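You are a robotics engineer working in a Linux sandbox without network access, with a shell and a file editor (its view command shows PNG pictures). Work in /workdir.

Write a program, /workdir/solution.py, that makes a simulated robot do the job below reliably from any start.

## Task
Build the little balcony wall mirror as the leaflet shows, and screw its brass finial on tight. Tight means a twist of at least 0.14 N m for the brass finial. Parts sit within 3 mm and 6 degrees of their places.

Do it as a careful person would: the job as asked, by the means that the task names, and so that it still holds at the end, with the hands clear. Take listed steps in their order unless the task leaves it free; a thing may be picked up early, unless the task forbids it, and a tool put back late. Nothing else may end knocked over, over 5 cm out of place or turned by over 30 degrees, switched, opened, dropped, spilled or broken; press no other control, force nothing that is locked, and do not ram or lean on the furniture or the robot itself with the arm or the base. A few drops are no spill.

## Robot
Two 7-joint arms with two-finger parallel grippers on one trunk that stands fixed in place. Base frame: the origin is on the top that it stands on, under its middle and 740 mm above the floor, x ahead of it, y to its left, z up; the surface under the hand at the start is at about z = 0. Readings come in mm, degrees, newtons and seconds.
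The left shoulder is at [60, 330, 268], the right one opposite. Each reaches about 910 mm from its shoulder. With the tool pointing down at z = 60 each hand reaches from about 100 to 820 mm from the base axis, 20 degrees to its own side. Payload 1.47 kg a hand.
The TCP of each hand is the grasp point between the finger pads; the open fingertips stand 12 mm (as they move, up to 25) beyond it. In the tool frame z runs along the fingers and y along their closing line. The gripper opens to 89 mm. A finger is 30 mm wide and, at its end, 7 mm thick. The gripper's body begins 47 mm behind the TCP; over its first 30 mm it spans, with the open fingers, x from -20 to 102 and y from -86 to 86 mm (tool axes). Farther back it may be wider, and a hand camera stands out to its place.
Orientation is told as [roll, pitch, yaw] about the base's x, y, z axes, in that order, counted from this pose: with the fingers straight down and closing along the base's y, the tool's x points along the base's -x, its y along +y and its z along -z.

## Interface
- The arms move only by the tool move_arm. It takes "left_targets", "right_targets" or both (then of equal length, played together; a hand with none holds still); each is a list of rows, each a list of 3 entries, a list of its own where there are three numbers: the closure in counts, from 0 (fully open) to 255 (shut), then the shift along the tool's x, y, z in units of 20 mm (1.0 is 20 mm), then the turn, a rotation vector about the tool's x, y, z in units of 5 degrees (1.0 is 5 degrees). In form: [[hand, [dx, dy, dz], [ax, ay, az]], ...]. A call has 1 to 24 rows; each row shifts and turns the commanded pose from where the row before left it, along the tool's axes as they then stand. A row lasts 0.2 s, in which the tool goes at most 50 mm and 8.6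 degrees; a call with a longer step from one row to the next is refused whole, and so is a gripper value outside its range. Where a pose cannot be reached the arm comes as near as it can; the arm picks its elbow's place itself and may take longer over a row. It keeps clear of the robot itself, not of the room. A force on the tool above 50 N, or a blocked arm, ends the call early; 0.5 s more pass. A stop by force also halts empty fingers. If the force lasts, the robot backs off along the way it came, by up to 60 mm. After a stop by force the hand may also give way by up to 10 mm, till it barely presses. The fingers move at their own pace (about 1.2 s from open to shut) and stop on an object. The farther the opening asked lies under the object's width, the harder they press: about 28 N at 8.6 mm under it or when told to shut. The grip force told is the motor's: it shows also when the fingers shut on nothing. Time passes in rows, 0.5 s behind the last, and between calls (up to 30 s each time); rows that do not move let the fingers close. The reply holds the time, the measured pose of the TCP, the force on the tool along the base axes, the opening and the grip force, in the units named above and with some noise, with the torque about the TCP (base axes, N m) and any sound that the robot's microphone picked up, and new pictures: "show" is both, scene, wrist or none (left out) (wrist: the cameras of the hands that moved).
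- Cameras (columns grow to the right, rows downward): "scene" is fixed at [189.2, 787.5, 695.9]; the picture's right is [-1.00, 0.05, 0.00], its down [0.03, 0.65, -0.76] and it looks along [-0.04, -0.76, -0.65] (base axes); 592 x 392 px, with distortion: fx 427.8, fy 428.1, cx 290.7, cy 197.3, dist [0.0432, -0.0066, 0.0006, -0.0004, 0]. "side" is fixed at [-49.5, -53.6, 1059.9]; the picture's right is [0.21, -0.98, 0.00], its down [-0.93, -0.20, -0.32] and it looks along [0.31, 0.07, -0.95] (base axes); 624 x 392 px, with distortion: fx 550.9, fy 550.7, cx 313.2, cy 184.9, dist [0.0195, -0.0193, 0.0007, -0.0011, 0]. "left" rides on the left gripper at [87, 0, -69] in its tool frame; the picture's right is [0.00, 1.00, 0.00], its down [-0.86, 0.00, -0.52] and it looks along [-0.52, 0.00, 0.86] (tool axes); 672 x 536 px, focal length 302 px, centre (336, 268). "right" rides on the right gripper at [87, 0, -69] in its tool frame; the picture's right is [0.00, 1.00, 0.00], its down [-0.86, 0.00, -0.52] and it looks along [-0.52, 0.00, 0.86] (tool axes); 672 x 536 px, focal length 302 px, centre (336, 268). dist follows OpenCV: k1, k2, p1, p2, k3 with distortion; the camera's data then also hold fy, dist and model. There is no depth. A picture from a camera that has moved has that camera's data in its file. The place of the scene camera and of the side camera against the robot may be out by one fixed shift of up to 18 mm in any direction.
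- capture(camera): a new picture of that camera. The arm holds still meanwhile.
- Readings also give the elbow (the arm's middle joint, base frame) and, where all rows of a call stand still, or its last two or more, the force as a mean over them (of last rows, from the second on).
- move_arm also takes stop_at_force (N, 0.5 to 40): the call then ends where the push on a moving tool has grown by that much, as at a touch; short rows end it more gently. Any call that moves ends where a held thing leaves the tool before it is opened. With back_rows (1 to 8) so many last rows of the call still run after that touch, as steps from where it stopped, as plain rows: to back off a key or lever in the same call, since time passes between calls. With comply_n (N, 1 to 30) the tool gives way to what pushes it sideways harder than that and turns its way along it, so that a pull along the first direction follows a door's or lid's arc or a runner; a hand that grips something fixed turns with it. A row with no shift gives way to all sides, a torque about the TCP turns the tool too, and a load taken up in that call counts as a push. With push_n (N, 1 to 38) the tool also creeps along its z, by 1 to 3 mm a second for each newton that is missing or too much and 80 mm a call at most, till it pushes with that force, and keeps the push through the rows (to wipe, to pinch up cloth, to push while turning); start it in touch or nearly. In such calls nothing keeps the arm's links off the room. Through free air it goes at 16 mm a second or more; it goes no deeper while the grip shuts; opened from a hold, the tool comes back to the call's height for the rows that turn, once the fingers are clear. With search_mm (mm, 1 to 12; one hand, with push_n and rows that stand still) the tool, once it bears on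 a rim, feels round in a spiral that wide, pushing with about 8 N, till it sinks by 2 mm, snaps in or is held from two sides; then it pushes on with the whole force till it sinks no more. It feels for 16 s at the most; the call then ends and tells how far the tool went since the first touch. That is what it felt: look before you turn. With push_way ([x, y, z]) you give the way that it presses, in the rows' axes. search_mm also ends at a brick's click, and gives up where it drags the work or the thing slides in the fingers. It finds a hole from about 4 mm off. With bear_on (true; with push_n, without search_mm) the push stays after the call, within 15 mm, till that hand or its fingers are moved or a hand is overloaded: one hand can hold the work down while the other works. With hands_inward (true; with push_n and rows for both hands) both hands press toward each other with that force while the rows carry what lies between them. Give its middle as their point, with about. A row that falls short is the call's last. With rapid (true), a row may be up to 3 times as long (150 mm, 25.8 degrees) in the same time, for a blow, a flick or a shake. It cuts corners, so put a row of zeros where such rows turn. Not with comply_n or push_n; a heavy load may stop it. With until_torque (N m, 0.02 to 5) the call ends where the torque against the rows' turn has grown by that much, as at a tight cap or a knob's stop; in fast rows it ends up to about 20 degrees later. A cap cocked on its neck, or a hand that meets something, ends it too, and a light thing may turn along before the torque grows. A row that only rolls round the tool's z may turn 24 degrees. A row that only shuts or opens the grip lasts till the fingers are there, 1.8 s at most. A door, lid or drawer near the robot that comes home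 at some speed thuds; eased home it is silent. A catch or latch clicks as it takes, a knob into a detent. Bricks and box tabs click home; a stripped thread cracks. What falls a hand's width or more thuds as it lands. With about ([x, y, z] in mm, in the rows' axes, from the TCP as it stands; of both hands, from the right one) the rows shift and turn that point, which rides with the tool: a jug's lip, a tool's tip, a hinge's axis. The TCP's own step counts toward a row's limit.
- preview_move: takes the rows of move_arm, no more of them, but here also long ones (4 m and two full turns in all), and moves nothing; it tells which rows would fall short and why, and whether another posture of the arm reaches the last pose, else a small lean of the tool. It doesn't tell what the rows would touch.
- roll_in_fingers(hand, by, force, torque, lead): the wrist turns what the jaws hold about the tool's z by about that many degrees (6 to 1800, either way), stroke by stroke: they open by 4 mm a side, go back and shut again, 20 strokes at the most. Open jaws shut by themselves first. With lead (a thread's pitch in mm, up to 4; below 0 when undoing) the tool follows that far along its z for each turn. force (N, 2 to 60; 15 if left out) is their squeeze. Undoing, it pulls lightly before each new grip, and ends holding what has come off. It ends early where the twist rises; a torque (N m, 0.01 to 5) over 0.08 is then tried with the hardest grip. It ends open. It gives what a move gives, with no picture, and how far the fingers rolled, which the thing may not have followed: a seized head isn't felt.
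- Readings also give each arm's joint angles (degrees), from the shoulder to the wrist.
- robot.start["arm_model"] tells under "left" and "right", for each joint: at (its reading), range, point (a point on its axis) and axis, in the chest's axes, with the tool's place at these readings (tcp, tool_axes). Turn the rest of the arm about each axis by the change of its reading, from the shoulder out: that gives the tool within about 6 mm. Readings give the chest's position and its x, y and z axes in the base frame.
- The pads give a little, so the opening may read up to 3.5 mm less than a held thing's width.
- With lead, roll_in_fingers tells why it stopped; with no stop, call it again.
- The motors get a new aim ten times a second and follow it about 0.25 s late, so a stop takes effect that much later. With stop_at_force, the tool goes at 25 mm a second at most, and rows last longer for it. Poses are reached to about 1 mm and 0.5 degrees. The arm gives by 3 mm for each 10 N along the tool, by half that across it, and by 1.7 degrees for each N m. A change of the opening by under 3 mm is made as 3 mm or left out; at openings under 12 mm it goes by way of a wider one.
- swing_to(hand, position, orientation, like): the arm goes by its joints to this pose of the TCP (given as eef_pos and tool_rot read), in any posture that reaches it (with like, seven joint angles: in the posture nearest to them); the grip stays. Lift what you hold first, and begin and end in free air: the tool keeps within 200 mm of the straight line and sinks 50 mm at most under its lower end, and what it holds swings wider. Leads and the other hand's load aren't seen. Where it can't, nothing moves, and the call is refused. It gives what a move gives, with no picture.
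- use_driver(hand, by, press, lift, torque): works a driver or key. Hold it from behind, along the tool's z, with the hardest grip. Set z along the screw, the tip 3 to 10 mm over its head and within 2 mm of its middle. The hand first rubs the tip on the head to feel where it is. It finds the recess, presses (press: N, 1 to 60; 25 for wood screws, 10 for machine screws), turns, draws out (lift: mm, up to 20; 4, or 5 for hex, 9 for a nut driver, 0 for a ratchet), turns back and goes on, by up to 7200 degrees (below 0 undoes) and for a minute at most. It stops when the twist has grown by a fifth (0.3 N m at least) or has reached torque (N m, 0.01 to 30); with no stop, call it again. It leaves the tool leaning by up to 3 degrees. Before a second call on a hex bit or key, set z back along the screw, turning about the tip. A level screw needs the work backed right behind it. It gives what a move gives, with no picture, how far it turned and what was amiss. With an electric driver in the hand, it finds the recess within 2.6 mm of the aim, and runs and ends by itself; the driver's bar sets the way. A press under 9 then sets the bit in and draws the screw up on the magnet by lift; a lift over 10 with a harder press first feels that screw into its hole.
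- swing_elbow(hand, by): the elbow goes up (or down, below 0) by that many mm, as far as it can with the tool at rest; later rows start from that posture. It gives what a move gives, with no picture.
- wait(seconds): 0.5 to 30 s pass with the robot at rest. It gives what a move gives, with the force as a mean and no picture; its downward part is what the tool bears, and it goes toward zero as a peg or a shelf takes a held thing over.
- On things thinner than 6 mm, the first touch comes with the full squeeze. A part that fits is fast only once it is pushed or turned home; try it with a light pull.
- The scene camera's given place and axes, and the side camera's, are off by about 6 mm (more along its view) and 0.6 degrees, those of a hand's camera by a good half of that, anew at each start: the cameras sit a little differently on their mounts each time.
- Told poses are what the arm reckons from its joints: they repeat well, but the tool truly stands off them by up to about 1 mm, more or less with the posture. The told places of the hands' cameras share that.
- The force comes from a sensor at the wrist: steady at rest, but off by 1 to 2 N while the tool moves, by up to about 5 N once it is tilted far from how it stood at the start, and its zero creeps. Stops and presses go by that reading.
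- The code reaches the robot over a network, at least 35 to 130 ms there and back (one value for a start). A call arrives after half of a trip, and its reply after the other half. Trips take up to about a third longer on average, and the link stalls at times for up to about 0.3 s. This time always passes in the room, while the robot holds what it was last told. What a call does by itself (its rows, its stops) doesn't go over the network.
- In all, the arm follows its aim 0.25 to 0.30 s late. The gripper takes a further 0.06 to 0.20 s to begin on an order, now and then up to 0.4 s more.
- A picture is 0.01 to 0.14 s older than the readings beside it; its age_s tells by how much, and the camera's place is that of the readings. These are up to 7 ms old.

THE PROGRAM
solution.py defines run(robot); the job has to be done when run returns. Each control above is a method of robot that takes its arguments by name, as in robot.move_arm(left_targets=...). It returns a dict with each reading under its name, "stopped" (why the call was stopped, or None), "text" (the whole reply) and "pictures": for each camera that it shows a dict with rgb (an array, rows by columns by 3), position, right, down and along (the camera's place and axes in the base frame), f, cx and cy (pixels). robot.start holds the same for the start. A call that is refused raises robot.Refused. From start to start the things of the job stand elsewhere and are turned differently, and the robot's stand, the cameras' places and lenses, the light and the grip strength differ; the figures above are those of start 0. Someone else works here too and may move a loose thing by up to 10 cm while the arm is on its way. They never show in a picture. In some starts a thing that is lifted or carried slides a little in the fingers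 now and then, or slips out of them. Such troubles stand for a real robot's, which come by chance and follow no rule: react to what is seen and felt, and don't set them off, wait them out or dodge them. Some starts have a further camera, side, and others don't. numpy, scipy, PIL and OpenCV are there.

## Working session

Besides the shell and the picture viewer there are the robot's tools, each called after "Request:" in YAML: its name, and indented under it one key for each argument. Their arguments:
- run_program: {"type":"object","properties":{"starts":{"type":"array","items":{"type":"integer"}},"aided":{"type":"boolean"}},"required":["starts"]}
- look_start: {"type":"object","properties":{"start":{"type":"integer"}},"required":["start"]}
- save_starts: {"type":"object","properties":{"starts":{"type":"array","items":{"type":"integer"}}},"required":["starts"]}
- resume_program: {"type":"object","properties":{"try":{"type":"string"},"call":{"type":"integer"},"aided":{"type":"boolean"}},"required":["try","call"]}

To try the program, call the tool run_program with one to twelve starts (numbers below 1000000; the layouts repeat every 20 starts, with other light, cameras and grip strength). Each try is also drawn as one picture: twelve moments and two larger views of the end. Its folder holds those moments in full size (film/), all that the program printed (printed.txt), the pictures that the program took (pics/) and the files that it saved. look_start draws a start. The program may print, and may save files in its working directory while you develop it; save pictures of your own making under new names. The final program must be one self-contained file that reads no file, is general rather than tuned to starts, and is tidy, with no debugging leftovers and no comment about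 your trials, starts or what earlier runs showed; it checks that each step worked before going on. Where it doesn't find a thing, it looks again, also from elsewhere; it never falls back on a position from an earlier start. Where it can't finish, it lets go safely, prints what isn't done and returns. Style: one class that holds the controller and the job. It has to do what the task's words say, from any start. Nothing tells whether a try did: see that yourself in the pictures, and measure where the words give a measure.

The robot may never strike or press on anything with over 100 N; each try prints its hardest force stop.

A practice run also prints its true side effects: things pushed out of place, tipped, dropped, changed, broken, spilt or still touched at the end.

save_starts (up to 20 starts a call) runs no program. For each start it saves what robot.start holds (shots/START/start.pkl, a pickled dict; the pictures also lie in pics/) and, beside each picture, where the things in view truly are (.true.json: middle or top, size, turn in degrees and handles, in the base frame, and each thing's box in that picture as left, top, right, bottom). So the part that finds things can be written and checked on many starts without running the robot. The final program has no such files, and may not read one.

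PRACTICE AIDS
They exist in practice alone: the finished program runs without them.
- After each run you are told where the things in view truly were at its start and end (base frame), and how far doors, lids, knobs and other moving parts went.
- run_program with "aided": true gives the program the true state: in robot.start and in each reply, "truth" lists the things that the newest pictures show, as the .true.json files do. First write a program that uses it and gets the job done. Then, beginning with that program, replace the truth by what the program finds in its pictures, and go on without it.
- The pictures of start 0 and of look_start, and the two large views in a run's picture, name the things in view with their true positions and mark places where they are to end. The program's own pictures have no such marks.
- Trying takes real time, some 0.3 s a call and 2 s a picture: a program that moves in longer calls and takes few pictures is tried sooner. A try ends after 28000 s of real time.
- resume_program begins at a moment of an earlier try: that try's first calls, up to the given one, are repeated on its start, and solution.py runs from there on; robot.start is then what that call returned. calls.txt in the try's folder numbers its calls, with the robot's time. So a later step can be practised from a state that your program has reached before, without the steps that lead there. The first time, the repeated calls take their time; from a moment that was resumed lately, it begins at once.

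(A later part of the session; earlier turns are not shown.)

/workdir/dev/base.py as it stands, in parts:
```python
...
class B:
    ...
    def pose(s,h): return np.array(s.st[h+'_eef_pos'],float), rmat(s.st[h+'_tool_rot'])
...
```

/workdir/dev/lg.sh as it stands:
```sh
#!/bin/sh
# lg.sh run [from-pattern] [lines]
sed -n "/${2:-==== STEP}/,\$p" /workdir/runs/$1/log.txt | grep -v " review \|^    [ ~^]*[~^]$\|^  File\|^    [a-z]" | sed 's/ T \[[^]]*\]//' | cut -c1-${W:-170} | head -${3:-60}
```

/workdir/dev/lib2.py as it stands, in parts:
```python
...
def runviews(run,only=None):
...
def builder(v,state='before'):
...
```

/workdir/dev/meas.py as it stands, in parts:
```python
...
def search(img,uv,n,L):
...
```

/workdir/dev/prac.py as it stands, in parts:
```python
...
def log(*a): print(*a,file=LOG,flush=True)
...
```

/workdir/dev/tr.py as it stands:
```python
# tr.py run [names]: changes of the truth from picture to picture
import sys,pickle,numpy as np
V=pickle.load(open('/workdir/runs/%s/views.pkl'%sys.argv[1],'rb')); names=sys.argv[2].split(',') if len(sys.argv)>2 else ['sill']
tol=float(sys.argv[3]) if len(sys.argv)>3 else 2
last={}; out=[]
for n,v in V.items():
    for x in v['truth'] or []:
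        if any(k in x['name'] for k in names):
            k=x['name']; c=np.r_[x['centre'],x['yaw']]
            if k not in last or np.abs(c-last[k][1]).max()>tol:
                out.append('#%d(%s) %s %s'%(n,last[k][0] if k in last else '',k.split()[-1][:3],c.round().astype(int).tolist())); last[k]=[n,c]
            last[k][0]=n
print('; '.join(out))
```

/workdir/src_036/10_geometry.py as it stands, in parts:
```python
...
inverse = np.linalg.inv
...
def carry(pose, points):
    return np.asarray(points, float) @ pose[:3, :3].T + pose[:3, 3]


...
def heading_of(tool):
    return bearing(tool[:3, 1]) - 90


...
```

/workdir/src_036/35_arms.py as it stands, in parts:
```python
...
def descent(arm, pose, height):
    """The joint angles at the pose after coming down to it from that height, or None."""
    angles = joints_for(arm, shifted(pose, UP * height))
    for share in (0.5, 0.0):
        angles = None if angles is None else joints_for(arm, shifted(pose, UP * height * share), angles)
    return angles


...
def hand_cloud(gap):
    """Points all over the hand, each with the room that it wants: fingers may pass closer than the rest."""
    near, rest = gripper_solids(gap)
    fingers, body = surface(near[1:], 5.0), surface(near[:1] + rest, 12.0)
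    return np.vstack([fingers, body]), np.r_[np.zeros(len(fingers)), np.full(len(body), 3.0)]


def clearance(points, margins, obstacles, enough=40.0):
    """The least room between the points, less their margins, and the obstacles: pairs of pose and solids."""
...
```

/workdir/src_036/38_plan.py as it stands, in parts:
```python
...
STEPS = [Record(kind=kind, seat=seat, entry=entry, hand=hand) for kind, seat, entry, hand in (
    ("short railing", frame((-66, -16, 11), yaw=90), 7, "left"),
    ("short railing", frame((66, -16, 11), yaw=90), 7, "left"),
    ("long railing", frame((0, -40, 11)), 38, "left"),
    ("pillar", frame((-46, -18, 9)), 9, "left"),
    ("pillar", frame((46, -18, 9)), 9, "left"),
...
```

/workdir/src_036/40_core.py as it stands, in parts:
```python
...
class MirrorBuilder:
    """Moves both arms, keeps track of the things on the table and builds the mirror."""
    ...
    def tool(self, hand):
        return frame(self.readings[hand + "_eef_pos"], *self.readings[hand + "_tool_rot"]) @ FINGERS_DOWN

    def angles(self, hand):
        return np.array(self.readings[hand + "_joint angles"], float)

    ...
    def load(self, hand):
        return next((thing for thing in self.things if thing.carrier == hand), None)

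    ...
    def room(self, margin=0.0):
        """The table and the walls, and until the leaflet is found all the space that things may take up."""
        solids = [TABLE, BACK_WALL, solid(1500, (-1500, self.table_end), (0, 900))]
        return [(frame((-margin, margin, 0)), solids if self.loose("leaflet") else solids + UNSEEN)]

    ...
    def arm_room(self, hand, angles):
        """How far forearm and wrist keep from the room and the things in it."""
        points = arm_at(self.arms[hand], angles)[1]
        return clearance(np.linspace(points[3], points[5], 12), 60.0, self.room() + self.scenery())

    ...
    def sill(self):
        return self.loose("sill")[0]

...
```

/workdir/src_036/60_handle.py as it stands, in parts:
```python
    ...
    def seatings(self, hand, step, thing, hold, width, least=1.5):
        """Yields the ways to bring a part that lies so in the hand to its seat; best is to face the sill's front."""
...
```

Request:
run_program:
  starts: [3,7,12,14,16,18,20,24,25,29,31,39]
  aided: true

```text
start 3: the program ran to its end; ended at 8 s after 2 calls; force stops 0; side effects: none; picture: runs/036_start3/film.png
truly, at the start (base frame, mm): mirror wall sill middle [288.0, -112.0, 88.0], turned -9.0 degrees; short railing middle [297.0, 276.0, 24.0], turned -100.0 degrees; short railing middle [281.0, 181.0, 24.0], turned -100.0 degrees; long railing middle [348.0, 218.0, 24.0], turned -100.0 degrees; turned pillar middle [244.0, 277.0, 66.0], turned -100.0 degrees; turned pillar middle [230.0, 198.0, 66.0], turned -100.0 degrees; red canopy middle [349.0, -350.0, 16.0], turned -90.0 degrees; white dome middle [175.0, -386.0, 14.0], turned -127.0 degrees; brass finial middle [256.0, -361.0, 15.0], turned 31.0 degrees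; railing tray middle [294.0, 227.0, 8.0], turned -100.0 degrees; canopy tray middle [310.0, -350.0, 7.0], turned -90.0 degrees
truly, at the end (base frame, mm): mirror wall sill middle [288.0, -112.0, 88.0], turned -9.0 degrees; short railing middle [297.0, 276.0, 24.0], turned -100.0 degrees; short railing middle [281.0, 181.0, 24.0], turned -100.0 degrees; long railing middle [348.0, 218.0, 24.0], turned -100.0 degrees; turned pillar middle [244.0, 277.0, 66.0], turned -100.0 degrees; turned pillar middle [230.0, 198.0, 66.0], turned -100.0 degrees; red canopy middle [349.0, -350.0, 16.0], turned -90.0 degrees; white dome middle [175.0, -386.0, 14.0], turned -127.0 degrees; brass finial middle [256.0, -361.0, 15.0], turned 31.0 degrees; canopy tray middle [310.0, -350.0, 7.0], turned -90.0 degrees
Setback: the right hand finds no free way.
Setback: the right hand finds no free way.
Setback: the right hand finds no free way.
Setback: the right hand finds no free way.
Setback: the right hand finds no free way.
Setback: the right hand finds no free way.
Not done: short railing, short railing, long railing, pillar, pillar, canopy, dome, finial

start 7: the program ran to its end; ended at 841 s after 695 calls; force stops 0; side effects: none; picture: runs/036_start7/film.png
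truly, at the start (base frame, mm): mirror wall sill middle [333.0, 62.0, 88.0], turned 73.0 degrees; short railing middle [304.0, 351.0, 24.0], turned -103.0 degrees; short railing middle [282.0, 257.0, 24.0], turned -103.0 degrees; long railing middle [352.0, 290.0, 24.0], turned -103.0 degrees; turned pillar middle [251.0, 355.0, 66.0], turned -103.0 degrees; turned pillar middle [232.0, 277.0, 66.0], turned -103.0 degrees; red canopy middle [353.0, -187.0, 16.0], turned -90.0 degrees; white dome middle [39.0, -141.0, 14.0], turned -75.0 degrees; brass finial middle [59.0, -231.0, 10.0], turned -71.0 degrees; balcony mirror leaflet middle [549.0, -224.0, 133.0], turned -93.0 degrees; canopy tray middle [314.0, -187.0, 7.0], turned -90.0 degrees; railing tray middle [298.0, 303.0, 8.0], turned -103.0 degrees
truly, at the end (base frame, mm): mirror wall sill middle [334.0, 62.0, 88.0], turned 72.0 degrees; short railing middle [359.0, 124.0, 30.0], turned 162.0 degrees; short railing middle [318.0, -2.0, 30.0], turned 162.0 degrees; long railing middle [361.0, 54.0, 30.0], turned -108.0 degrees; turned pillar middle [354.0, 104.0, 68.0], turned -139.0 degrees; turned pillar middle [326.0, 16.0, 68.0], turned 172.0 degrees; red canopy middle [330.0, 63.0, 129.0], turned 72.0 degrees; white dome middle [323.0, 65.0, 154.0], turned -144.0 degrees; brass finial middle [323.0, 65.0, 183.0], turned -10.0 degrees
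The mirror is built and its finial is tight.

start 12: the program ran to its end; ended at 846 s after 664 calls; force stops 0; side effects: none; picture: runs/036_start12/film.png
truly, at the start (base frame, mm): mirror wall sill middle [249.0, 175.0, 88.0], turned 37.0 degrees; short railing middle [261.0, 455.0, 24.0], turned -98.0 degrees; short railing middle [247.0, 361.0, 24.0], turned -98.0 degrees; long railing middle [313.0, 399.0, 24.0], turned -98.0 degrees; turned pillar middle [207.0, 455.0, 66.0], turned -98.0 degrees; turned pillar middle [195.0, 376.0, 66.0], turned -98.0 degrees; red canopy middle [283.0, -98.0, 16.0], turned 87.0 degrees; white dome middle [42.0, -166.0, 14.0], turned 2.0 degrees; brass finial middle [203.0, -95.0, 15.0], turned -132.0 degrees; balcony mirror leaflet middle [517.0, -166.0, 133.0], turned -100.0 degrees; canopy tray middle [266.0, -117.0, 7.0], turned -92.0 degrees
truly, at the end (base frame, mm): mirror wall sill middle [252.0, 175.0, 88.0], turned 37.0 degrees; short railing middle [203.0, 131.0, 30.0], turned 128.0 degrees; short railing middle [308.0, 210.0, 30.0], turned 127.0 degrees; long railing middle [270.0, 152.0, 30.0], turned -143.0 degrees; turned pillar middle [220.0, 141.0, 68.0], turned 139.0 degrees; turned pillar middle [293.0, 197.0, 68.0], turned -75.0 degrees; red canopy middle [250.0, 178.0, 129.0], turned 37.0 degrees; white dome middle [246.0, 183.0, 154.0], turned -145.0 degrees; brass finial middle [245.0, 183.0, 183.0], turned 161.0 degrees
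Setback: the right hand cannot come down to the dome.
The mirror is built and its finial is tight.

start 14: the program ran to its end; ended at 861 s after 688 calls; force stops 0; side effects: none; picture: runs/036_start14/film.png
truly, at the start (base frame, mm): mirror wall sill middle [264.0, 148.0, 88.0], turned 177.0 degrees; short railing middle [293.0, 470.0, 24.0], turned -76.0 degrees; short railing middle [315.0, 377.0, 24.0], turned -76.0 degrees; long railing middle [362.0, 437.0, 24.0], turned -76.0 degrees; turned pillar middle [243.0, 449.0, 66.0], turned -76.0 degrees; turned pillar middle [262.0, 372.0, 66.0], turned -76.0 degrees; red canopy middle [349.0, -150.0, 16.0], turned -90.0 degrees; white dome middle [183.0, -199.0, 14.0], turned 40.0 degrees; brass finial middle [118.0, -157.0, 10.0], turned -84.0 degrees; canopy tray middle [310.0, -150.0, 7.0], turned -90.0 degrees; balcony mirror leaflet middle [573.0, -202.0, 133.0], turned -78.0 degrees
truly, at the end (base frame, mm): mirror wall sill middle [266.0, 149.0, 88.0], turned 177.0 degrees; short railing middle [333.0, 150.0, 30.0], turned -93.0 degrees; short railing middle [201.0, 157.0, 30.0], turned -93.0 degrees; long railing middle [268.0, 178.0, 30.0], turned 177.0 degrees; turned pillar middle [221.0, 158.0, 68.0], turned -168.0 degrees; turned pillar middle [313.0, 153.0, 68.0], turned 149.0 degrees; red canopy middle [266.0, 145.0, 129.0], turned 177.0 degrees; white dome middle [265.0, 137.0, 154.0], turned 72.0 degrees; brass finial middle [266.0, 138.0, 183.0], turned -35.0 degrees
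The mirror is built and its finial is tight.

start 16: the program ran to its end; ended at 892 s after 703 calls; force stops 0; side effects: none; picture: runs/036_start16/film.png
truly, at the start (base frame, mm): mirror wall sill middle [242.0, -163.0, 88.0], turned -52.0 degrees; short railing middle [286.0, 144.0, 24.0], turned -97.0 degrees; short railing middle [275.0, 48.0, 24.0], turned -97.0 degrees; long railing middle [340.0, 89.0, 24.0], turned -97.0 degrees; turned pillar middle [232.0, 142.0, 66.0], turned -97.0 degrees; turned pillar middle [223.0, 63.0, 66.0], turned -97.0 degrees; red canopy middle [344.0, -412.0, 16.0], turned -89.0 degrees; white dome middle [89.0, -458.0, 14.0], turned 5.0 degrees; brass finial middle [225.0, -402.0, 15.0], turned -74.0 degrees; balcony mirror leaflet middle [576.0, -456.0, 133.0], turned -99.0 degrees; canopy tray middle [305.0, -413.0, 7.0], turned -89.0 degrees; railing tray middle [285.0, 95.0, 8.0], turned -97.0 degrees
truly, at the end (base frame, mm): mirror wall sill middle [242.0, -164.0, 88.0], turned -53.0 degrees; short railing middle [278.0, -219.0, 30.0], turned 37.0 degrees; short railing middle [198.0, -114.0, 30.0], turned 37.0 degrees; long railing middle [219.0, -181.0, 30.0], turned 127.0 degrees; turned pillar middle [264.0, -204.0, 68.0], turned -17.0 degrees; turned pillar middle [209.0, -131.0, 68.0], turned -103.0 degrees; red canopy middle [245.0, -161.0, 129.0], turned -53.0 degrees; white dome middle [251.0, -156.0, 154.0], turned 135.0 degrees; brass finial middle [251.0, -157.0, 183.0], turned -111.0 degrees; balcony mirror leaflet middle [576.0, -456.0, 133.0], turned -99.0 degrees
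Setback: the right hand finds no way to the seat of the short railing.
Setback: the right hand finds no way to the seat of the short railing.
The mirror is built and its finial is tight.

start 18: the program ran to its end; ended at 868 s after 684 calls; force stops 0; side effects: none; picture: runs/036_start18/film.png
truly, at the start (base frame, mm): mirror wall sill middle [321.0, -28.0, 88.0], turned 107.0 degrees; short railing middle [317.0, 323.0, 24.0], turned -115.0 degrees; short railing middle [276.0, 236.0, 24.0], turned -115.0 degrees; long railing middle [351.0, 254.0, 24.0], turned -115.0 degrees; turned pillar middle [266.0, 338.0, 66.0], turned -115.0 degrees; turned pillar middle [231.0, 266.0, 66.0], turned -115.0 degrees; red canopy middle [344.0, -322.0, 16.0], turned -87.0 degrees; white dome middle [247.0, -342.0, 19.0], turned -99.0 degrees; brass finial middle [143.0, -246.0, 10.0], turned -43.0 degrees; balcony mirror leaflet middle [593.0, -268.0, 133.0], turned -91.0 degrees; canopy tray middle [305.0, -324.0, 7.0], turned -87.0 degrees; railing tray middle [301.0, 277.0, 8.0], turned -115.0 degrees
truly, at the end (base frame, mm): mirror wall sill middle [326.0, -29.0, 88.0], turned 106.0 degrees; short railing middle [313.0, 36.0, 30.0], turned -165.0 degrees; short railing middle [349.0, -91.0, 30.0], turned -165.0 degrees; long railing middle [354.0, -21.0, 30.0], turned 106.0 degrees; turned pillar middle [320.0, 18.0, 68.0], turned 107.0 degrees; turned pillar middle [345.0, -71.0, 68.0], turned -158.0 degrees; red canopy middle [322.0, -30.0, 129.0], turned 105.0 degrees; white dome middle [315.0, -32.0, 154.0], turned -119.0 degrees
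Setback: the right hand is stopped on its way.
The mirror is built and its finial is tight.

start 20: the program ran to its end; ended at 843 s after 683 calls; force stops 0; side effects: none; picture: runs/036_start20/film.png
truly, at the start (base frame, mm): mirror wall sill middle [303.0, 4.0, 88.0], turned 111.0 degrees; short railing middle [266.0, 381.0, 24.0], turned -91.0 degrees; short railing middle [264.0, 285.0, 24.0], turned -91.0 degrees; long railing middle [325.0, 332.0, 24.0], turned -91.0 degrees; turned pillar middle [213.0, 375.0, 66.0], turned -91.0 degrees; turned pillar middle [211.0, 295.0, 66.0], turned -91.0 degrees; red canopy middle [356.0, -262.0, 16.0], turned -91.0 degrees; white dome middle [247.0, -237.0, 19.0], turned 76.0 degrees; brass finial middle [101.0, -181.0, 10.0], turned -151.0 degrees; railing tray middle [270.0, 333.0, 8.0], turned -91.0 degrees; balcony mirror leaflet middle [589.0, -231.0, 133.0], turned -95.0 degrees; canopy tray middle [317.0, -262.0, 7.0], turned -91.0 degrees
truly, at the end (base frame, mm): mirror wall sill middle [302.0, 5.0, 88.0], turned 112.0 degrees; short railing middle [282.0, 68.0, 30.0], turned -158.0 degrees; short railing middle [331.0, -54.0, 30.0], turned -158.0 degrees; long railing middle [329.0, 16.0, 30.0], turned -68.0 degrees; turned pillar middle [326.0, -35.0, 68.0], turned -101.0 degrees; turned pillar middle [292.0, 51.0, 68.0], turned -67.0 degrees; red canopy middle [298.0, 3.0, 129.0], turned 112.0 degrees; white dome middle [292.0, 1.0, 154.0], turned -70.0 degrees; brass finial middle [292.0, 1.0, 183.0], turned 119.0 degrees
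Setback: the right hand is stopped on its way.
The mirror is built and its finial is tight.

start 24: the program ran to its end; ended at 737 s after 580 calls; force stops 0; side effects: none; picture: runs/036_start24/film.png
truly, at the start (base frame, mm): mirror wall sill middle [235.0, 5.0, 88.0], turned -115.0 degrees; short railing middle [310.0, 324.0, 24.0], turned -91.0 degrees; short railing middle [308.0, 228.0, 24.0], turned -91.0 degrees; long railing middle [369.0, 275.0, 24.0], turned -91.0 degrees; turned pillar middle [256.0, 317.0, 66.0], turned -91.0 degrees; turned pillar middle [255.0, 237.0, 66.0], turned -91.0 degrees; red canopy middle [298.0, -227.0, 16.0], turned 7.0 degrees; white dome middle [140.0, -251.0, 14.0], turned -164.0 degrees; brass finial middle [248.0, -305.0, 21.0], turned -90.0 degrees; balcony mirror leaflet middle [590.0, -204.0, 133.0], turned -98.0 degrees; canopy tray middle [310.0, -250.0, 7.0], turned -90.0 degrees; railing tray middle [314.0, 276.0, 8.0], turned -91.0 degrees
truly, at the end (base frame, mm): mirror wall sill middle [234.0, 4.0, 88.0], turned -115.0 degrees; short railing middle [202.0, -54.0, 30.0], turned -25.0 degrees; short railing middle [258.0, 66.0, 30.0], turned -25.0 degrees; long railing middle [208.0, 16.0, 30.0], turned -115.0 degrees; turned pillar middle [209.0, -35.0, 68.0], turned 59.0 degrees; turned pillar middle [248.0, 49.0, 68.0], turned -130.0 degrees; red canopy middle [239.0, 2.0, 129.0], turned -115.0 degrees; white dome middle [245.0, -1.0, 154.0], turned -75.0 degrees; brass finial middle [244.0, 0.0, 183.0], turned -21.0 degrees
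Setback: the right hand cannot come down to the dome.
The mirror is built and its finial is tight.

start 25: the program ran to its end; ended at 747 s after 599 calls; force stops 0; side effects: none; picture: runs/036_start25/film.png
truly, at the start (base frame, mm): mirror wall sill middle [267.0, 106.0, 88.0], turned -175.0 degrees; short railing middle [270.0, 367.0, 24.0], turned -85.0 degrees; short railing middle [278.0, 271.0, 24.0], turned -85.0 degrees; long railing middle [334.0, 324.0, 24.0], turned -85.0 degrees; turned pillar middle [218.0, 355.0, 66.0], turned -85.0 degrees; turned pillar middle [224.0, 275.0, 66.0], turned -85.0 degrees; red canopy middle [349.0, -250.0, 16.0], turned -90.0 degrees; white dome middle [117.0, -194.0, 14.0], turned -102.0 degrees; brass finial middle [248.0, -305.0, 21.0], turned -90.0 degrees; balcony mirror leaflet middle [592.0, -225.0, 133.0], turned -96.0 degrees; railing tray middle [279.0, 320.0, 8.0], turned -85.0 degrees; canopy tray middle [310.0, -250.0, 7.0], turned -90.0 degrees
truly, at the end (base frame, mm): mirror wall sill middle [269.0, 108.0, 88.0], turned -177.0 degrees; short railing middle [334.0, 116.0, 30.0], turned -87.0 degrees; short railing middle [203.0, 109.0, 30.0], turned -87.0 degrees; long railing middle [267.0, 136.0, 30.0], turned 3.0 degrees; turned pillar middle [223.0, 112.0, 68.0], turned 129.0 degrees; turned pillar middle [314.0, 117.0, 68.0], turned -62.0 degrees; red canopy middle [269.0, 103.0, 129.0], turned -177.0 degrees; white dome middle [270.0, 96.0, 154.0], turned -14.0 degrees; brass finial middle [269.0, 97.0, 183.0], turned 13.0 degrees
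The mirror is built and its finial is tight.

start 29: the program ran to its end; ended at 840 s after 658 calls; force stops 0; side effects: none; picture: runs/036_start29/film.png
truly, at the start (base frame, mm): mirror wall sill middle [258.0, 0.0, 88.0], turned 12.0 degrees; short railing middle [288.0, 469.0, 24.0], turned -80.0 degrees; short railing middle [304.0, 374.0, 24.0], turned -80.0 degrees; long railing middle [355.0, 432.0, 24.0], turned -80.0 degrees; turned pillar middle [237.0, 452.0, 66.0], turned -80.0 degrees; turned pillar middle [250.0, 373.0, 66.0], turned -80.0 degrees; red canopy middle [339.0, -192.0, 16.0], turned -90.0 degrees; white dome middle [228.0, -118.0, 19.0], turned 12.0 degrees; brass finial middle [154.0, -189.0, 10.0], turned 140.0 degrees; balcony mirror leaflet middle [570.0, -166.0, 133.0], turned -102.0 degrees; canopy tray middle [300.0, -192.0, 7.0], turned -90.0 degrees; railing tray middle [301.0, 422.0, 8.0], turned -80.0 degrees
truly, at the end (base frame, mm): mirror wall sill middle [259.0, -3.0, 88.0], turned 12.0 degrees; short railing middle [325.0, 6.0, 30.0], turned 103.0 degrees; short railing middle [196.0, -22.0, 30.0], turned 103.0 degrees; long railing middle [266.0, -31.0, 30.0], turned -168.0 degrees; turned pillar middle [306.0, 0.0, 68.0], turned 19.0 degrees; turned pillar middle [216.0, -20.0, 68.0], turned 136.0 degrees; red canopy middle [259.0, 1.0, 129.0], turned 13.0 degrees; white dome middle [257.0, 8.0, 154.0], turned 58.0 degrees; brass finial middle [257.0, 8.0, 183.0], turned 65.0 degrees
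The mirror is built and its finial is tight.

start 31: the program ran to its end; ended at 785 s after 656 calls; force stops 0; side effects: none; picture: runs/036_start31/film.png
truly, at the start (base frame, mm): mirror wall sill middle [265.0, 66.0, 88.0], turned -162.0 degrees; short railing middle [287.0, 371.0, 24.0], turned -102.0 degrees; short railing middle [266.0, 277.0, 24.0], turned -102.0 degrees; long railing middle [335.0, 311.0, 24.0], turned -102.0 degrees; turned pillar middle [233.0, 374.0, 66.0], turned -102.0 degrees; turned pillar middle [216.0, 296.0, 66.0], turned -102.0 degrees; red canopy middle [350.0, -204.0, 16.0], turned -90.0 degrees; white dome middle [160.0, -156.0, 14.0], turned 112.0 degrees; brass finial middle [91.0, -161.0, 10.0], turned 42.0 degrees; balcony mirror leaflet middle [572.0, -155.0, 133.0], turned -88.0 degrees; canopy tray middle [311.0, -204.0, 7.0], turned -90.0 degrees; railing tray middle [281.0, 323.0, 8.0], turned -102.0 degrees
truly, at the end (base frame, mm): mirror wall sill middle [265.0, 66.0, 88.0], turned -162.0 degrees; short railing middle [327.0, 92.0, 30.0], turned -72.0 degrees; short railing middle [201.0, 50.0, 30.0], turned -72.0 degrees; long railing middle [257.0, 94.0, 30.0], turned -162.0 degrees; turned pillar middle [219.0, 59.0, 68.0], turned 14.0 degrees; turned pillar middle [307.0, 87.0, 68.0], turned -44.0 degrees; red canopy middle [266.0, 62.0, 129.0], turned -162.0 degrees; white dome middle [268.0, 56.0, 154.0], turned 146.0 degrees; brass finial middle [269.0, 56.0, 183.0], turned 105.0 degrees
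The mirror is built and its finial is tight.

start 39: the program ran to its end; ended at 1355 s after 983 calls; force stops 0; side effects: none; picture: runs/036_start39/film.png
truly, at the start (base frame, mm): mirror wall sill middle [259.0, -15.0, 88.0], turned 107.0 degrees; short railing middle [318.0, 351.0, 24.0], turned -101.0 degrees; short railing middle [300.0, 257.0, 24.0], turned -101.0 degrees; long railing middle [368.0, 292.0, 24.0], turned -101.0 degrees; turned pillar middle [265.0, 353.0, 66.0], turned -101.0 degrees; turned pillar middle [249.0, 275.0, 66.0], turned -101.0 degrees; red canopy middle [322.0, -270.0, 16.0], turned -88.0 degrees; white dome middle [216.0, -244.0, 19.0], turned 178.0 degrees; brass finial middle [96.0, -204.0, 10.0], turned -60.0 degrees; balcony mirror leaflet middle [554.0, -220.0, 133.0], turned -104.0 degrees; railing tray middle [314.0, 303.0, 8.0], turned -101.0 degrees; canopy tray middle [283.0, -271.0, 7.0], turned -88.0 degrees
truly, at the end (base frame, mm): mirror wall sill middle [239.0, -48.0, 88.0], turned 99.0 degrees; short railing middle [255.0, -113.0, 30.0], turned -171.0 degrees; short railing middle [233.0, 18.0, 30.0], turned -171.0 degrees; long railing middle [268.0, -43.0, 30.0], turned -81.0 degrees; turned pillar middle [238.0, -1.0, 68.0], turned 117.0 degrees; turned pillar middle [253.0, -92.0, 68.0], turned -139.0 degrees; red canopy middle [235.0, -48.0, 129.0], turned 99.0 degrees; white dome middle [228.0, -49.0, 154.0], turned -155.0 degrees; brass finial middle [228.0, -50.0, 185.0], turned -5.0 degrees
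Setback: the left hand is stopped on its way.
Setback: the right hand is stopped on its way.
Setback: the finial is not on its stud.
Setback: the finial is nowhere to be seen.
Setback: the finial is nowhere to be seen.
Setback: the finial is nowhere to be seen.
Setback: the finial is nowhere to be seen.
Setback: the finial is nowhere to be seen.
Setback: the finial is nowhere to be seen.
Not done: finial
```

```bash
cd /workdir; head -8 runs/036_start3/log.txt | cut -c1-250; W=250 dev/lg.sh 036_start39 "STEP 7" 200 | grep -v "^plan\|leads_on" | head -42; grep -B3 SETBACK runs/036_start39/log.txt | head -4 | cut -c1-250;  python3 dev/tr.py 036_start39 sill 2
```

```text
SETBACK #1 RuntimeError: the right hand finds no free way | survey survey look_from travel route
SETBACK #2 RuntimeError: the right hand finds no free way | survey survey look_from travel route
SETBACK #2 RuntimeError: the right hand finds no free way | survey survey look_from travel route
SETBACK #2 RuntimeError: the right hand finds no free way | park travel route
SETBACK #2 RuntimeError: the right hand finds no free way | park travel route
SETBACK #2 RuntimeError: the right hand finds no free way | park travel route
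==== STEP 7 finial t513
#472 hold finial m0.78 s1.00 m0.76 s1.00  [-0.5, 0.1, -0.1, -0.0, 0.3, -0.1] gap 20.3
#473 hold finial m0.78 s1.00 m0.76 s1.00  [0.0, -0.0, 0.0, 0.0, 0.0, 0.0] gap 20.3
PRESS finial short 3.9 at [347.6, -529.9, 31.6] F [-0.7, -0.3, 0.9] #481
#502 hold finial m0.85 s1.00 m0.87 s1.00  [-0.3, 0.3, 0.0, -0.0, 0.1, -0.2] gap 19.5
#503 hold finial m0.85 s1.00 m0.84 s1.00  [-0.0, 0.0, -0.0, -0.0, 0.0, -0.1] gap 19.5
   REFUSED swing_to it found no way there; nothing moved
   #507 t603 swing_to {} -> [ 297.  -511.6   73.9] F [-1.  -0.1  1.5] gap 0.0 | stopped (right hand): the held thing left the tool; the commanded pose is now the measured one | 
SETBACK #507 RuntimeError: the right hand is stopped on its way | add add fetch set_aside travel swing swing
==== STEP 7 finial t608
#535 hold finial m0.75 s1.00 m0.78 s1.00  [-0.2, 0.8, 0.1, 0.0, 0.2, -0.3] gap 20.0
#536 hold finial m0.77 s1.00 m0.80 s1.00  [0.0, -0.0, 0.0, -0.0, -0.0, 0.0] gap 20.0
PRESS finial short 3.9 at [341.0, -521.8, 29.6] F [3.2, -0.8, -1.6] #541
#562 hold finial m0.77 s1.00 m0.74 s1.00  [-0.3, 0.2, 0.0, -0.2, -0.3, -0.0] gap 19.5
STASH thread call 562
#568 hold finial m0.78 s1.00 m0.79 s1.00  [0.2, -0.1, 0.1, -0.0, 0.2, -0.0] gap 19.5
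#568 sill True 0.88 [-0.56, 0.48, 0.76, -0.08, 0.23, -0.05] z0.31
#571 hold finial m0.81 s1.00 m0.80 s1.00  [-0.1, 0.0, -0.0, 0.0, -0.1, 0.0] gap 19.5
#571 sill True 0.95 [0.26, -0.04, -0.45, -0.05, 0.0, 0.06] z-0.14
PRESS finial short 8.1 at [254.4, -17.0, 202.4] F [0.0, -0.2, 1.1] #575
PRESS finial short 5.5 at [250.7, -19.6, 199.8] F [0.1, -0.9, 1.1] #578
TORQUE 0.04 0 sill [262.0, -16.0] 106 rel 24 #597 arc 200 from [250.7 -19.6 199.8] hd -59 left 5.2 z (199.7,) (199.1, 198.8) F 3.7 1.9 4 4 3 5 4 4 3 4 4 4 4 4 4 -195:2
TORQUE 0.04 0 sill [262.0, -16.0] 106 rel -147 #619 arc 200 from [251.6 -19.8 202. ] hd -58 left 4.6 z (201.8,) (200.5, 201.0) F 4.1 2.1 4 4 4 3 3 4 3 4 4 1 3 4 4 -195:2
TORQUE 0.04 0 sill [262.0, -18.0] 107 rel 49 #639 arc 200 from [251.8 -19.8 199.9] hd -58 left 4.1 z (199.9,) (198.6, 198.5) F 3.5 1.5 4 4 0 3 4 3 4 4 3 3 2 4 3 -195:1
TORQUE 0.04 0 sill [262.0, -18.0] 107 rel -113 #659 arc 200 from [250.8 -19.8 199.5] hd -59 left 3.5 z (199.7,) (198.9, 198.1) F 3.2 2.3 3 4 4 3 4 3 4 3 3 4 3 3 1 -195:1
TORQUE 0.04 0 sill [261.0, -19.0] 106 rel 68 #679 arc 200 from [251.7 -20.3 199.5] hd -58 left 3.0 z (199.1,) (197.4, 196.4) F 4.3 1.8 3 4 3 4 3 3 3 1 3 3 4 3 4 -195:1
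TORQUE 0.04 0 sill [260.0, -19.0] 105 rel -106 #699 arc 200 from [251.6 -19.3 198.9] hd -58 left 2.5 z (198.7,) (196.9, 195.9) F 4.8 3.0 2 2 2 3 4 3 3 3 3 3 4 3 1 -195:0
TORQUE 0.04 0 sill [260.0, -20.0] 105 rel 80 #719 arc 200 from [252.4 -19.2 199.6] hd -58 left 1.9 z (199.1,) (197.2, 197.4) F 4.7 3.6 2 2 3 3 3 3 3 3 3 4 3 3 3 -195:0
TORQUE 0.04 0 sill [263.0, -24.0] 106 rel -90 #739 arc 200 from [252.2 -19.8 198.1] hd -58 left 1.4 z (198.0,) (196.2, 196.3) F 4.7 3.6 2 2 2 2 3 3 3 3 4 3 1 2 2 -195:0
TORQUE 0.04 0 sill [244.0, -42.0] 99 rel 104 #759 arc 200 from [251.8 -19.6 198.1] hd -59 left 0.8 z (197.6,) (196.1, 197.0) F 5.4 3.4 2 5 4 3 3 5 5 4 4 5 3 5 5 -195:-5
TORQUE 0.04 0 sill [239.0, -48.0] 99 rel 104 #765 arc 200 from [251.5 -20.2 196.8] hd -58 left 0.8 z (199.6,) (199.6,) F 0.3 0.3 0:1
SETBACK #765 RuntimeError: the finial is not on its stud | add add fasten stroke stroke
==== STEP 7 finial t952
SETBACK #800 RuntimeError: the finial is nowhere to be seen | add add fetch locate
==== STEP 7 finial t1013
SETBACK #836 RuntimeError: the finial is nowhere to be seen | add add fetch locate
==== STEP 7 finial t1081
SETBACK #872 RuntimeError: the finial is nowhere to be seen | add add fetch locate
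==== STEP 7 finial t1152
SETBACK #908 RuntimeError: the finial is nowhere to be seen | add add fetch locate
==== STEP 7 finial t1220
SETBACK #944 RuntimeError: the finial is nowhere to be seen | add add fetch locate
#121 review left 0.1s: leal:0.88 rait:0.99(e3,0,1) cant:1.00 sils:0.92 canc:1.00 lonr:1.00 pilp:0.90 pilp:0.90 domd:1.00 finf:0.96
#128 hold long railing m0.96 s1.00 m0.96 s1.00  [0.0, -0.6, -0.0, -0.2, 0.2, -0.2] gap 6.0
   #131 t171 swing_to {} -> [354.8 139.6 141.7] F [0.3 0.6 0.4] gap 0.0 | stopped (left hand): the held thing left the tool; the commanded pose is now the measured one | 
SETBACK #131 RuntimeError: the left hand is stopped on its way | add add insert line_up travel swing
#4() sil [259, -15, 88, 107]; #768(571) sil [239, -48, 88, 99]
```

```bash
cd /workdir; for s in 18 20 16 12 24; do echo "== $s"; grep -B3 SETBACK runs/036_start$s/log.txt | grep -v " review " | cut -c1-230; done; for s in 7 12 14 16 18 20 24 25 29 31; do echo -n "$s "; grep "TORQUE\|SEAT finial" runs/036_start$s/log.txt | tail -2 | sed 's/ arc.*left/ left/' | cut -c1-190 | tr '\n' ' '; grep -c TORQUE runs/036_start$s/log.txt; done
```

```text
== 18
#336 hold finial m0.98 s1.00 m0.98 s1.00  [0.0, 0.0, 0.0, -0.0, 0.0, -0.0] gap 31.5
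leads_on True [ 320.  -586.3    9.9] y90.1 t90.0 0.8s
   #339 t417 swing_to {} -> [ 331.3 -564.4  109.2] F [0.  0.4 0. ] gap 0.0 | stopped (right hand): the held thing left the tool; the commanded pose is now the measured one | heard: thud
SETBACK #339 RuntimeError: the right hand is stopped on its way | add add fetch set_aside travel swing
== 20
   #316 t371 move_arm {} -> [ 104.9 -179.    47.5] F [0.7 0.7 0.6] gap 0.0 | stopped in row 4 (right hand): the held thing left the tool; the commanded pose is now the measured one | 
SETBACK #316 RuntimeError: the right hand is stopped on its way | add add fetch pick grip move
== 16
#54 hold short railing m0.82 s1.00 m0.81 s1.00  [-0.2, 0.1, -0.0, -0.0, 0.2, 0.2] gap 6.0
SETBACK #54 RuntimeError: the right hand finds no way to the seat of the short railing | add add insert line_up
==== STEP 0 short railing t98
SETBACK #55 RuntimeError: the right hand finds no way to the seat of the short railing | add add insert line_up
== 12
plan left seat dome [  41.5 -165.7   -0.8] y4.0 t0.1 3.9s 6 previews cost 12.0 tool [  39.6 -167.8   28.6] hd -131 lean -20 local [ 2.9  0.  29.4]
SETBACK #273 RuntimeError: the right hand cannot come down to the dome | add add fetch pick find_again
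== 24
plan right seat dome [ 139.2 -250.6   -0.5] y6.0 t0.0 4.2s 4 previews cost 13.6 tool [ 136.6 -251.6   28.8] hd -159 lean -20 local [ 2.9  0.  29.4]
plan left seat dome [ 139.2 -250.6   -0.5] y6.0 t0.0 2.6s 0 previews None
SETBACK #268 RuntimeError: the right hand cannot come down to the dome | add add fetch pick find_again
7 TORQUE 0.20 6 sill [334.0, 62.0] 72 rel 82 #689 left 0.0 z (196.1,) (191.3, 188.6) F 2.5 1.5 1 0 4 3:5 3:4 3:8 3:7 3:9 3:10 3:10 3:11 3:10 3:8 3:4 3:2 3:-3 3:0 3:-4 3:-4 3:-4 3:12 3:15 3:18  #693 SEAT finial True m0.84 s0.98 [-0.3, -0.6, -0.3, 0.8, 0.8, 0.0, -0.3] 11
12 TORQUE 0.20 24 sill [252.0, 175.0] 37 rel -124 #658 left 0.0 z (196.2,) (191.0, 189.2) F 3.7 1.9 3 3 3 3 6 -3 10 3:8 3:11 3:15 3:12 3:18 3:20 3:21 3:19 3:20 3:21 3:14 3:15 3:14 3:11 -147:1 #662 SEAT finial True m0.84 s1.00 [-0.6, -0.4, -0.2, -0.0, 0.8, -0.0, -0.3] 11
14 TORQUE 0.21 9 sill [266.0, 149.0] 177 rel -148 #681 left 0.0 z (196.3,) (194.9, 193.6) F 2.3 1.0 2 2 2 2 6 3:9 3:7 3:8 3:10 3:13 3:16 3:15 3:17 3:25 -102:0 #685 SEAT finial True m0.70 s1.00 [0.4, -0.3, 0.4, -0.4, 0.9, 0.0, -0.2] 11
16 TORQUE 0.20 6 sill [242.0, -164.0] -53 rel 58 #698 left 0.0 z (195.7,) (193.9, 193.0) F 2.9 1.7 2 3 3 -1 10 3:7 16 3:20 3:22 3:22 -102:2 #702 SEAT finial True m0.65 s0.99 [0.5, -0.1, -0.5, 0.3, -0.0, -0.0, -0.4] 11
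18 TORQUE 0.21 9 sill [326.0, -29.0] 106 rel 147 #678 left 0.0 z (195.9,) (195.2, 192.6) F 4.3 1.8 3 3 4 5 11 3:8 3:12 3:13 3:13 3:17 3:17 3:20 3:25 -99:2 #682 SEAT finial True m0.55 s1.00 [1.5, -0.3, 0.0, -0.3, 0.5, -0.0, -0.6] 11
20 TORQUE 0.20 3 sill [302.0, 5.0] 112 rel -7 #677 left 0.0 z (196.8,) (193.3, 191.2) F 2.7 1.3 1 2 3 6 9 3:5 7 3:8 3:-1 10 3:14 3:20 3:22 -123:2 #681 SEAT finial True m0.68 s0.92 [0.9, -0.3, -1.1, 0.6, -0.4, -0.0, -0.8] 11
24 TORQUE 0.15 24 sill [234.0, 4.0] -115 rel -94 #574 left 0.0 z (196.2,) (193.6, 192.0) F 3.4 1.2 2 2 2 5 6 3:8 3:8 3:10 3:11 3:14 3:16 3:5 3:14 3:9 3:9 3:7 3:3 3:-6 3:3 -117:1 #578 SEAT finial True m0.79 s0.93 [-0.4, -0.4, -0.8, 0.5, -0.6, 0.0, -0.5] 11
25 TORQUE 0.21 9 sill [269.0, 108.0] -177 rel 170 #594 left 0.0 z (195.8,) (193.3, 191.2) F 4.5 1.5 0 2 3 8 3:6 3:7 3:6 3:4 8 3:9 3:12 3:14 3:17 3:18 3:19 3:23 -108:0 #598 SEAT finial True m0.89 s0.95 [-0.2, -0.1, -0.7, 0.1, -0.1, -0.0, -0.2] 11
29 TORQUE 0.22 12 sill [259.0, -3.0] 12 rel -53 #652 left 0.0 z (196.3,) (194.2, 192.6) F 4.6 1.9 4 4 6 8 3:0 4 12 3:18 3:15 3:19 3:16 3:24 3:24 -111:2 #656 SEAT finial True m0.81 s0.93 [-0.2, -0.0, -0.0, 0.8, 0.0, 0.0, -0.2] 11
31 TORQUE 0.20 12 sill [265.0, 66.0] -162 rel 93 #650 left 0.0 z (196.4,) (195.0, 192.7) F 4.9 1.1 0 1 3 -2 8 3:7 3:10 3:8 3:9 3:15 3:15 3:17 3:19 3:19 3:21 -105:0 #654 SEAT finial True m0.75 s0.94 [0.6, 0.0, -0.4, 0.4, -0.5, -0.0, -0.3] 11
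```

```bash
cd /workdir; cat > dev/tq.py <<'E'
# tq.py batch: true turn beyond first contact in the last strokes
import sys,re,glob
for run in sorted(glob.glob('/workdir/runs/%s_*'%sys.argv[1]),key=lambda r:int(r.split('start')[1])):
    L=[l for l in open(run+'/log.txt') if l.startswith('TORQUE')]
    if len(L)<3: continue
    rel=[re.search(r'rel (-?\d+)',l) for l in L]
    steps=lambda l:[(int(x.split(':')[0]) if ':' in x else 15,int(x.split(':')[-1])) for x in l.split(' F ')[1].split()[2:-1]]
    k=next((i for i in range(len(L)) if float(L[i].split()[1])>0.075),len(L)-1)
    S=sum((steps(l) for l in L[k:]),[]); base=sorted(t for a,t in steps(L[k-1]))[len(steps(L[k-1]))//2]
    c=next((i for i,(a,t) in enumerate(S) if t>=base+3),0); tot=sum(a for a,t in S); after=sum(a for a,t in S[c+1:])
    true=(int(rel[-1][1])-int(rel[k-1][1])-tot+180)%360-180 if rel[-1] and rel[k-1] else None
    print(run.split('start')[1],'strokes',len(L),'peak',*L[-1].split()[1:3],'free',base,'first',S[c][1],'then',after,'slip',true,'est %.2f'%(S[c][1]/100+0.0037*(after+(true or 0))))
E
python3 dev/tq.py 036; cat > /tmp/t.py <<'E'
exec(open('/workdir/dev/lib2.py').read())
st=pickle.load(open('/workdir/shots/3/start.pkl','rb')); b=MirrorBuilder(Record(start=st))
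h='right'; print(b.tool(h)[:3,3],b.angles(h),b.arm_room(h,b.angles(h)), b.tool('left')[:3,3])
pts,m=hand_cloud(89); print(clearance(carry(b.tool(h),pts),m,b.room()))
for s in range(20):
    st=pickle.load(open('/workdir/shots/%d/start.pkl'%s,'rb')); print(s,np.round(st['right_eef_pos']).tolist(),np.round(st['left_eef_pos']).tolist(),end='; ')
v=runviews('036_start16',[54])[54]; b=builder(v,'after'); b.table_end=-780
t=b.load('right'); print(b.sill.pose[:3,3])
for stp in STEPS[:1]:
    seat=b.sill.pose@stp.seat; tool=seat@inverse(t.pose); print(tool[:3,3],heading_of(tool),descent(b.arms['right'],tool,110),b.arm_room('right',descent(b.arms['right'],tool,110)))
    print([ (o.cost) for o in b.seatings('right',stp,t,t.pose,6,-1.5)])
E
python3 /tmp/t.py; grep -A12 "STEP 0" runs/036_start16/log.txt | grep -v review | head -12 | cut -c1-200
```

```text
7 strokes 11 peak 0.20 6 free 1 first 4 then 63 slip -33 est 0.15
12 strokes 11 peak 0.20 24 free 3 first 6 then 72 slip -46 est 0.16
14 strokes 11 peak 0.21 9 free 2 first 6 then 27 slip -17 est 0.10
16 strokes 11 peak 0.20 6 free 3 first 10 then 27 slip -25 est 0.11
18 strokes 11 peak 0.21 9 free 4 first 11 then 24 slip -5 est 0.18
20 strokes 11 peak 0.20 3 free 2 first 6 then 63 slip -34 est 0.17
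24 strokes 11 peak 0.15 24 free 2 first 5 then 57 slip -24 est 0.17
25 strokes 11 peak 0.21 9 free 2 first 8 then 48 slip -25 est 0.17
29 strokes 11 peak 0.22 12 free 4 first 8 then 51 slip -28 est 0.17
31 strokes 11 peak 0.20 12 free 2 first 8 then 30 slip -16 est 0.13
[ 272.6 -669.4  277.4] [-80.7 -15.9  20.3 124.1   5.8  70.9 117. ] -62.04690937291673 [383.3  80.2 343. ]
-157.22000000000003
0 [436.0, -156.0, 282.0] [412.0, 210.0, 298.0]; 1 [462.0, 27.0, 329.0] [362.0, 389.0, 328.0]; 2 [501.0, -19.0, 339.0] [117.0, 726.0, 270.0]; 3 [273.0, -669.0, 277.0] [383.0, 80.0, 343.0]; 4 [375.0, -116.0, 304.0] [429.0, 174.0, 274.0]; 5 [387.0, -60.0, 347.0] [409.0, 217.0, 310.0]; 6 [455.0, 82.0, 266.0] [414.0, 439.0, 342.0]; 7 [449.0, -112.0, 267.0] [376.0, 271.0, 326.0]; 8 [432.0, -167.0, 271.0] [462.0, 230.0, 269.0]; 9 [462.0, -22.0, 349.0] [386.0, 330.0, 314.0]; 10 [368.0, -133.0, 346.0] [338.0, 196.0, 341.0]; 11 [462.0, -33.0, 369.0] [378.0, 267.0, 336.0]; 12 [390.0, 30.0, 323.0] [68.0, 730.0, 312.0]; 13 [390.0, -34.0, 310.0] [440.0, 472.0, 335.0]; 14 [387.0, 58.0, 330.0] [80.0, 730.0, 302.0]; 15 [429.0, -173.0, 279.0] [364.0, 146.0, 344.0]; 16 [390.0, -470.0, 327.0] [387.0, -60.0, 307.0]; 17 [422.0, -273.0, 284.0] [462.0, 34.0, 370.0]; 18 [434.0, -252.0, 320.0] [372.0, 120.0, 317.0]; 19 [425.0, -183.0, 280.0] [399.0, 234.0, 319.0]; [ 250.62 -155.68    0.24]
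==== STEP 0 short railing t65
#54 hold short railing m0.82 s1.00 m0.81 s1.00  [-0.2, 0.1, -0.0, -0.0, 0.2, 0.2] gap 6.0
SETBACK #54 RuntimeError: the right hand finds no way to the seat of the short railing | add add insert line_up
==== STEP 0 short railing t98
SETBACK #55 RuntimeError: the right hand finds no way to the seat of the short railing | add add insert line_up
==== STEP 0 short railing t102
#57 hold short railing m0.94 s1.00 m0.94 s1.00  [0.1, -0.1, 0.0, -0.0, -0.1, 0.2] gap 6.0
leads_on True [ 440. -130.    0.] y59.5 t0.0 0.1s
PRESS short railing short 5.6 at [429.5, -149.3, 45.5] F [-0.7, 0.0, 0.9] T [-0.04, -0.09, 0.0] #62
#85 hold short railing m0.77 s1.00 m0.78 s1.00  [0.3, -0.6, 0.1, -0.1, -0.1, 0.1] gap 6.0
#86 hold short railing m0.76 s1.00 m0.80 s1.00  [-0.0, 0.0, 0.0, -0.0, 0.0, 0.0] gap 6.0
leads_on True [400. 330.   0.] y90.1 t0.0 0.0sTraceback (most recent call last):
  File "/workdir/dev/tq.py", line 12, in <module>
    print(run.split('start')[1],'strokes',len(L),'peak',*L[-1].split()[1:3],'free',base,'first',S[c][1],'then',after,'slip',true,'est %.2f'%(S[c][1]/100+0.0037*(after+(true or 0))))
                                                                                                ~^^^
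IndexError: list index out of range
Traceback (most recent call last):
  File "/tmp/t.py", line 10, in <module>
    seat=b.sill.pose@stp.seat; tool=seat@inverse(t.pose); print(tool[:3,3],heading_of(tool),descent(b.arms['right'],tool,110),b.arm_room('right',descent(b.arms['right'],tool,110)))
                                                                                                                              ~~~~~~~~~~^^^^^^^^^^^^^^^^^^^^^^^^^^^^^^^^^^^^^^^^^^^
  File "all_src", line 1016, in arm_room
  File "all_src", line 681, in arm_at
TypeError: unsupported operand type(s) for -: 'NoneType' and 'float'
```

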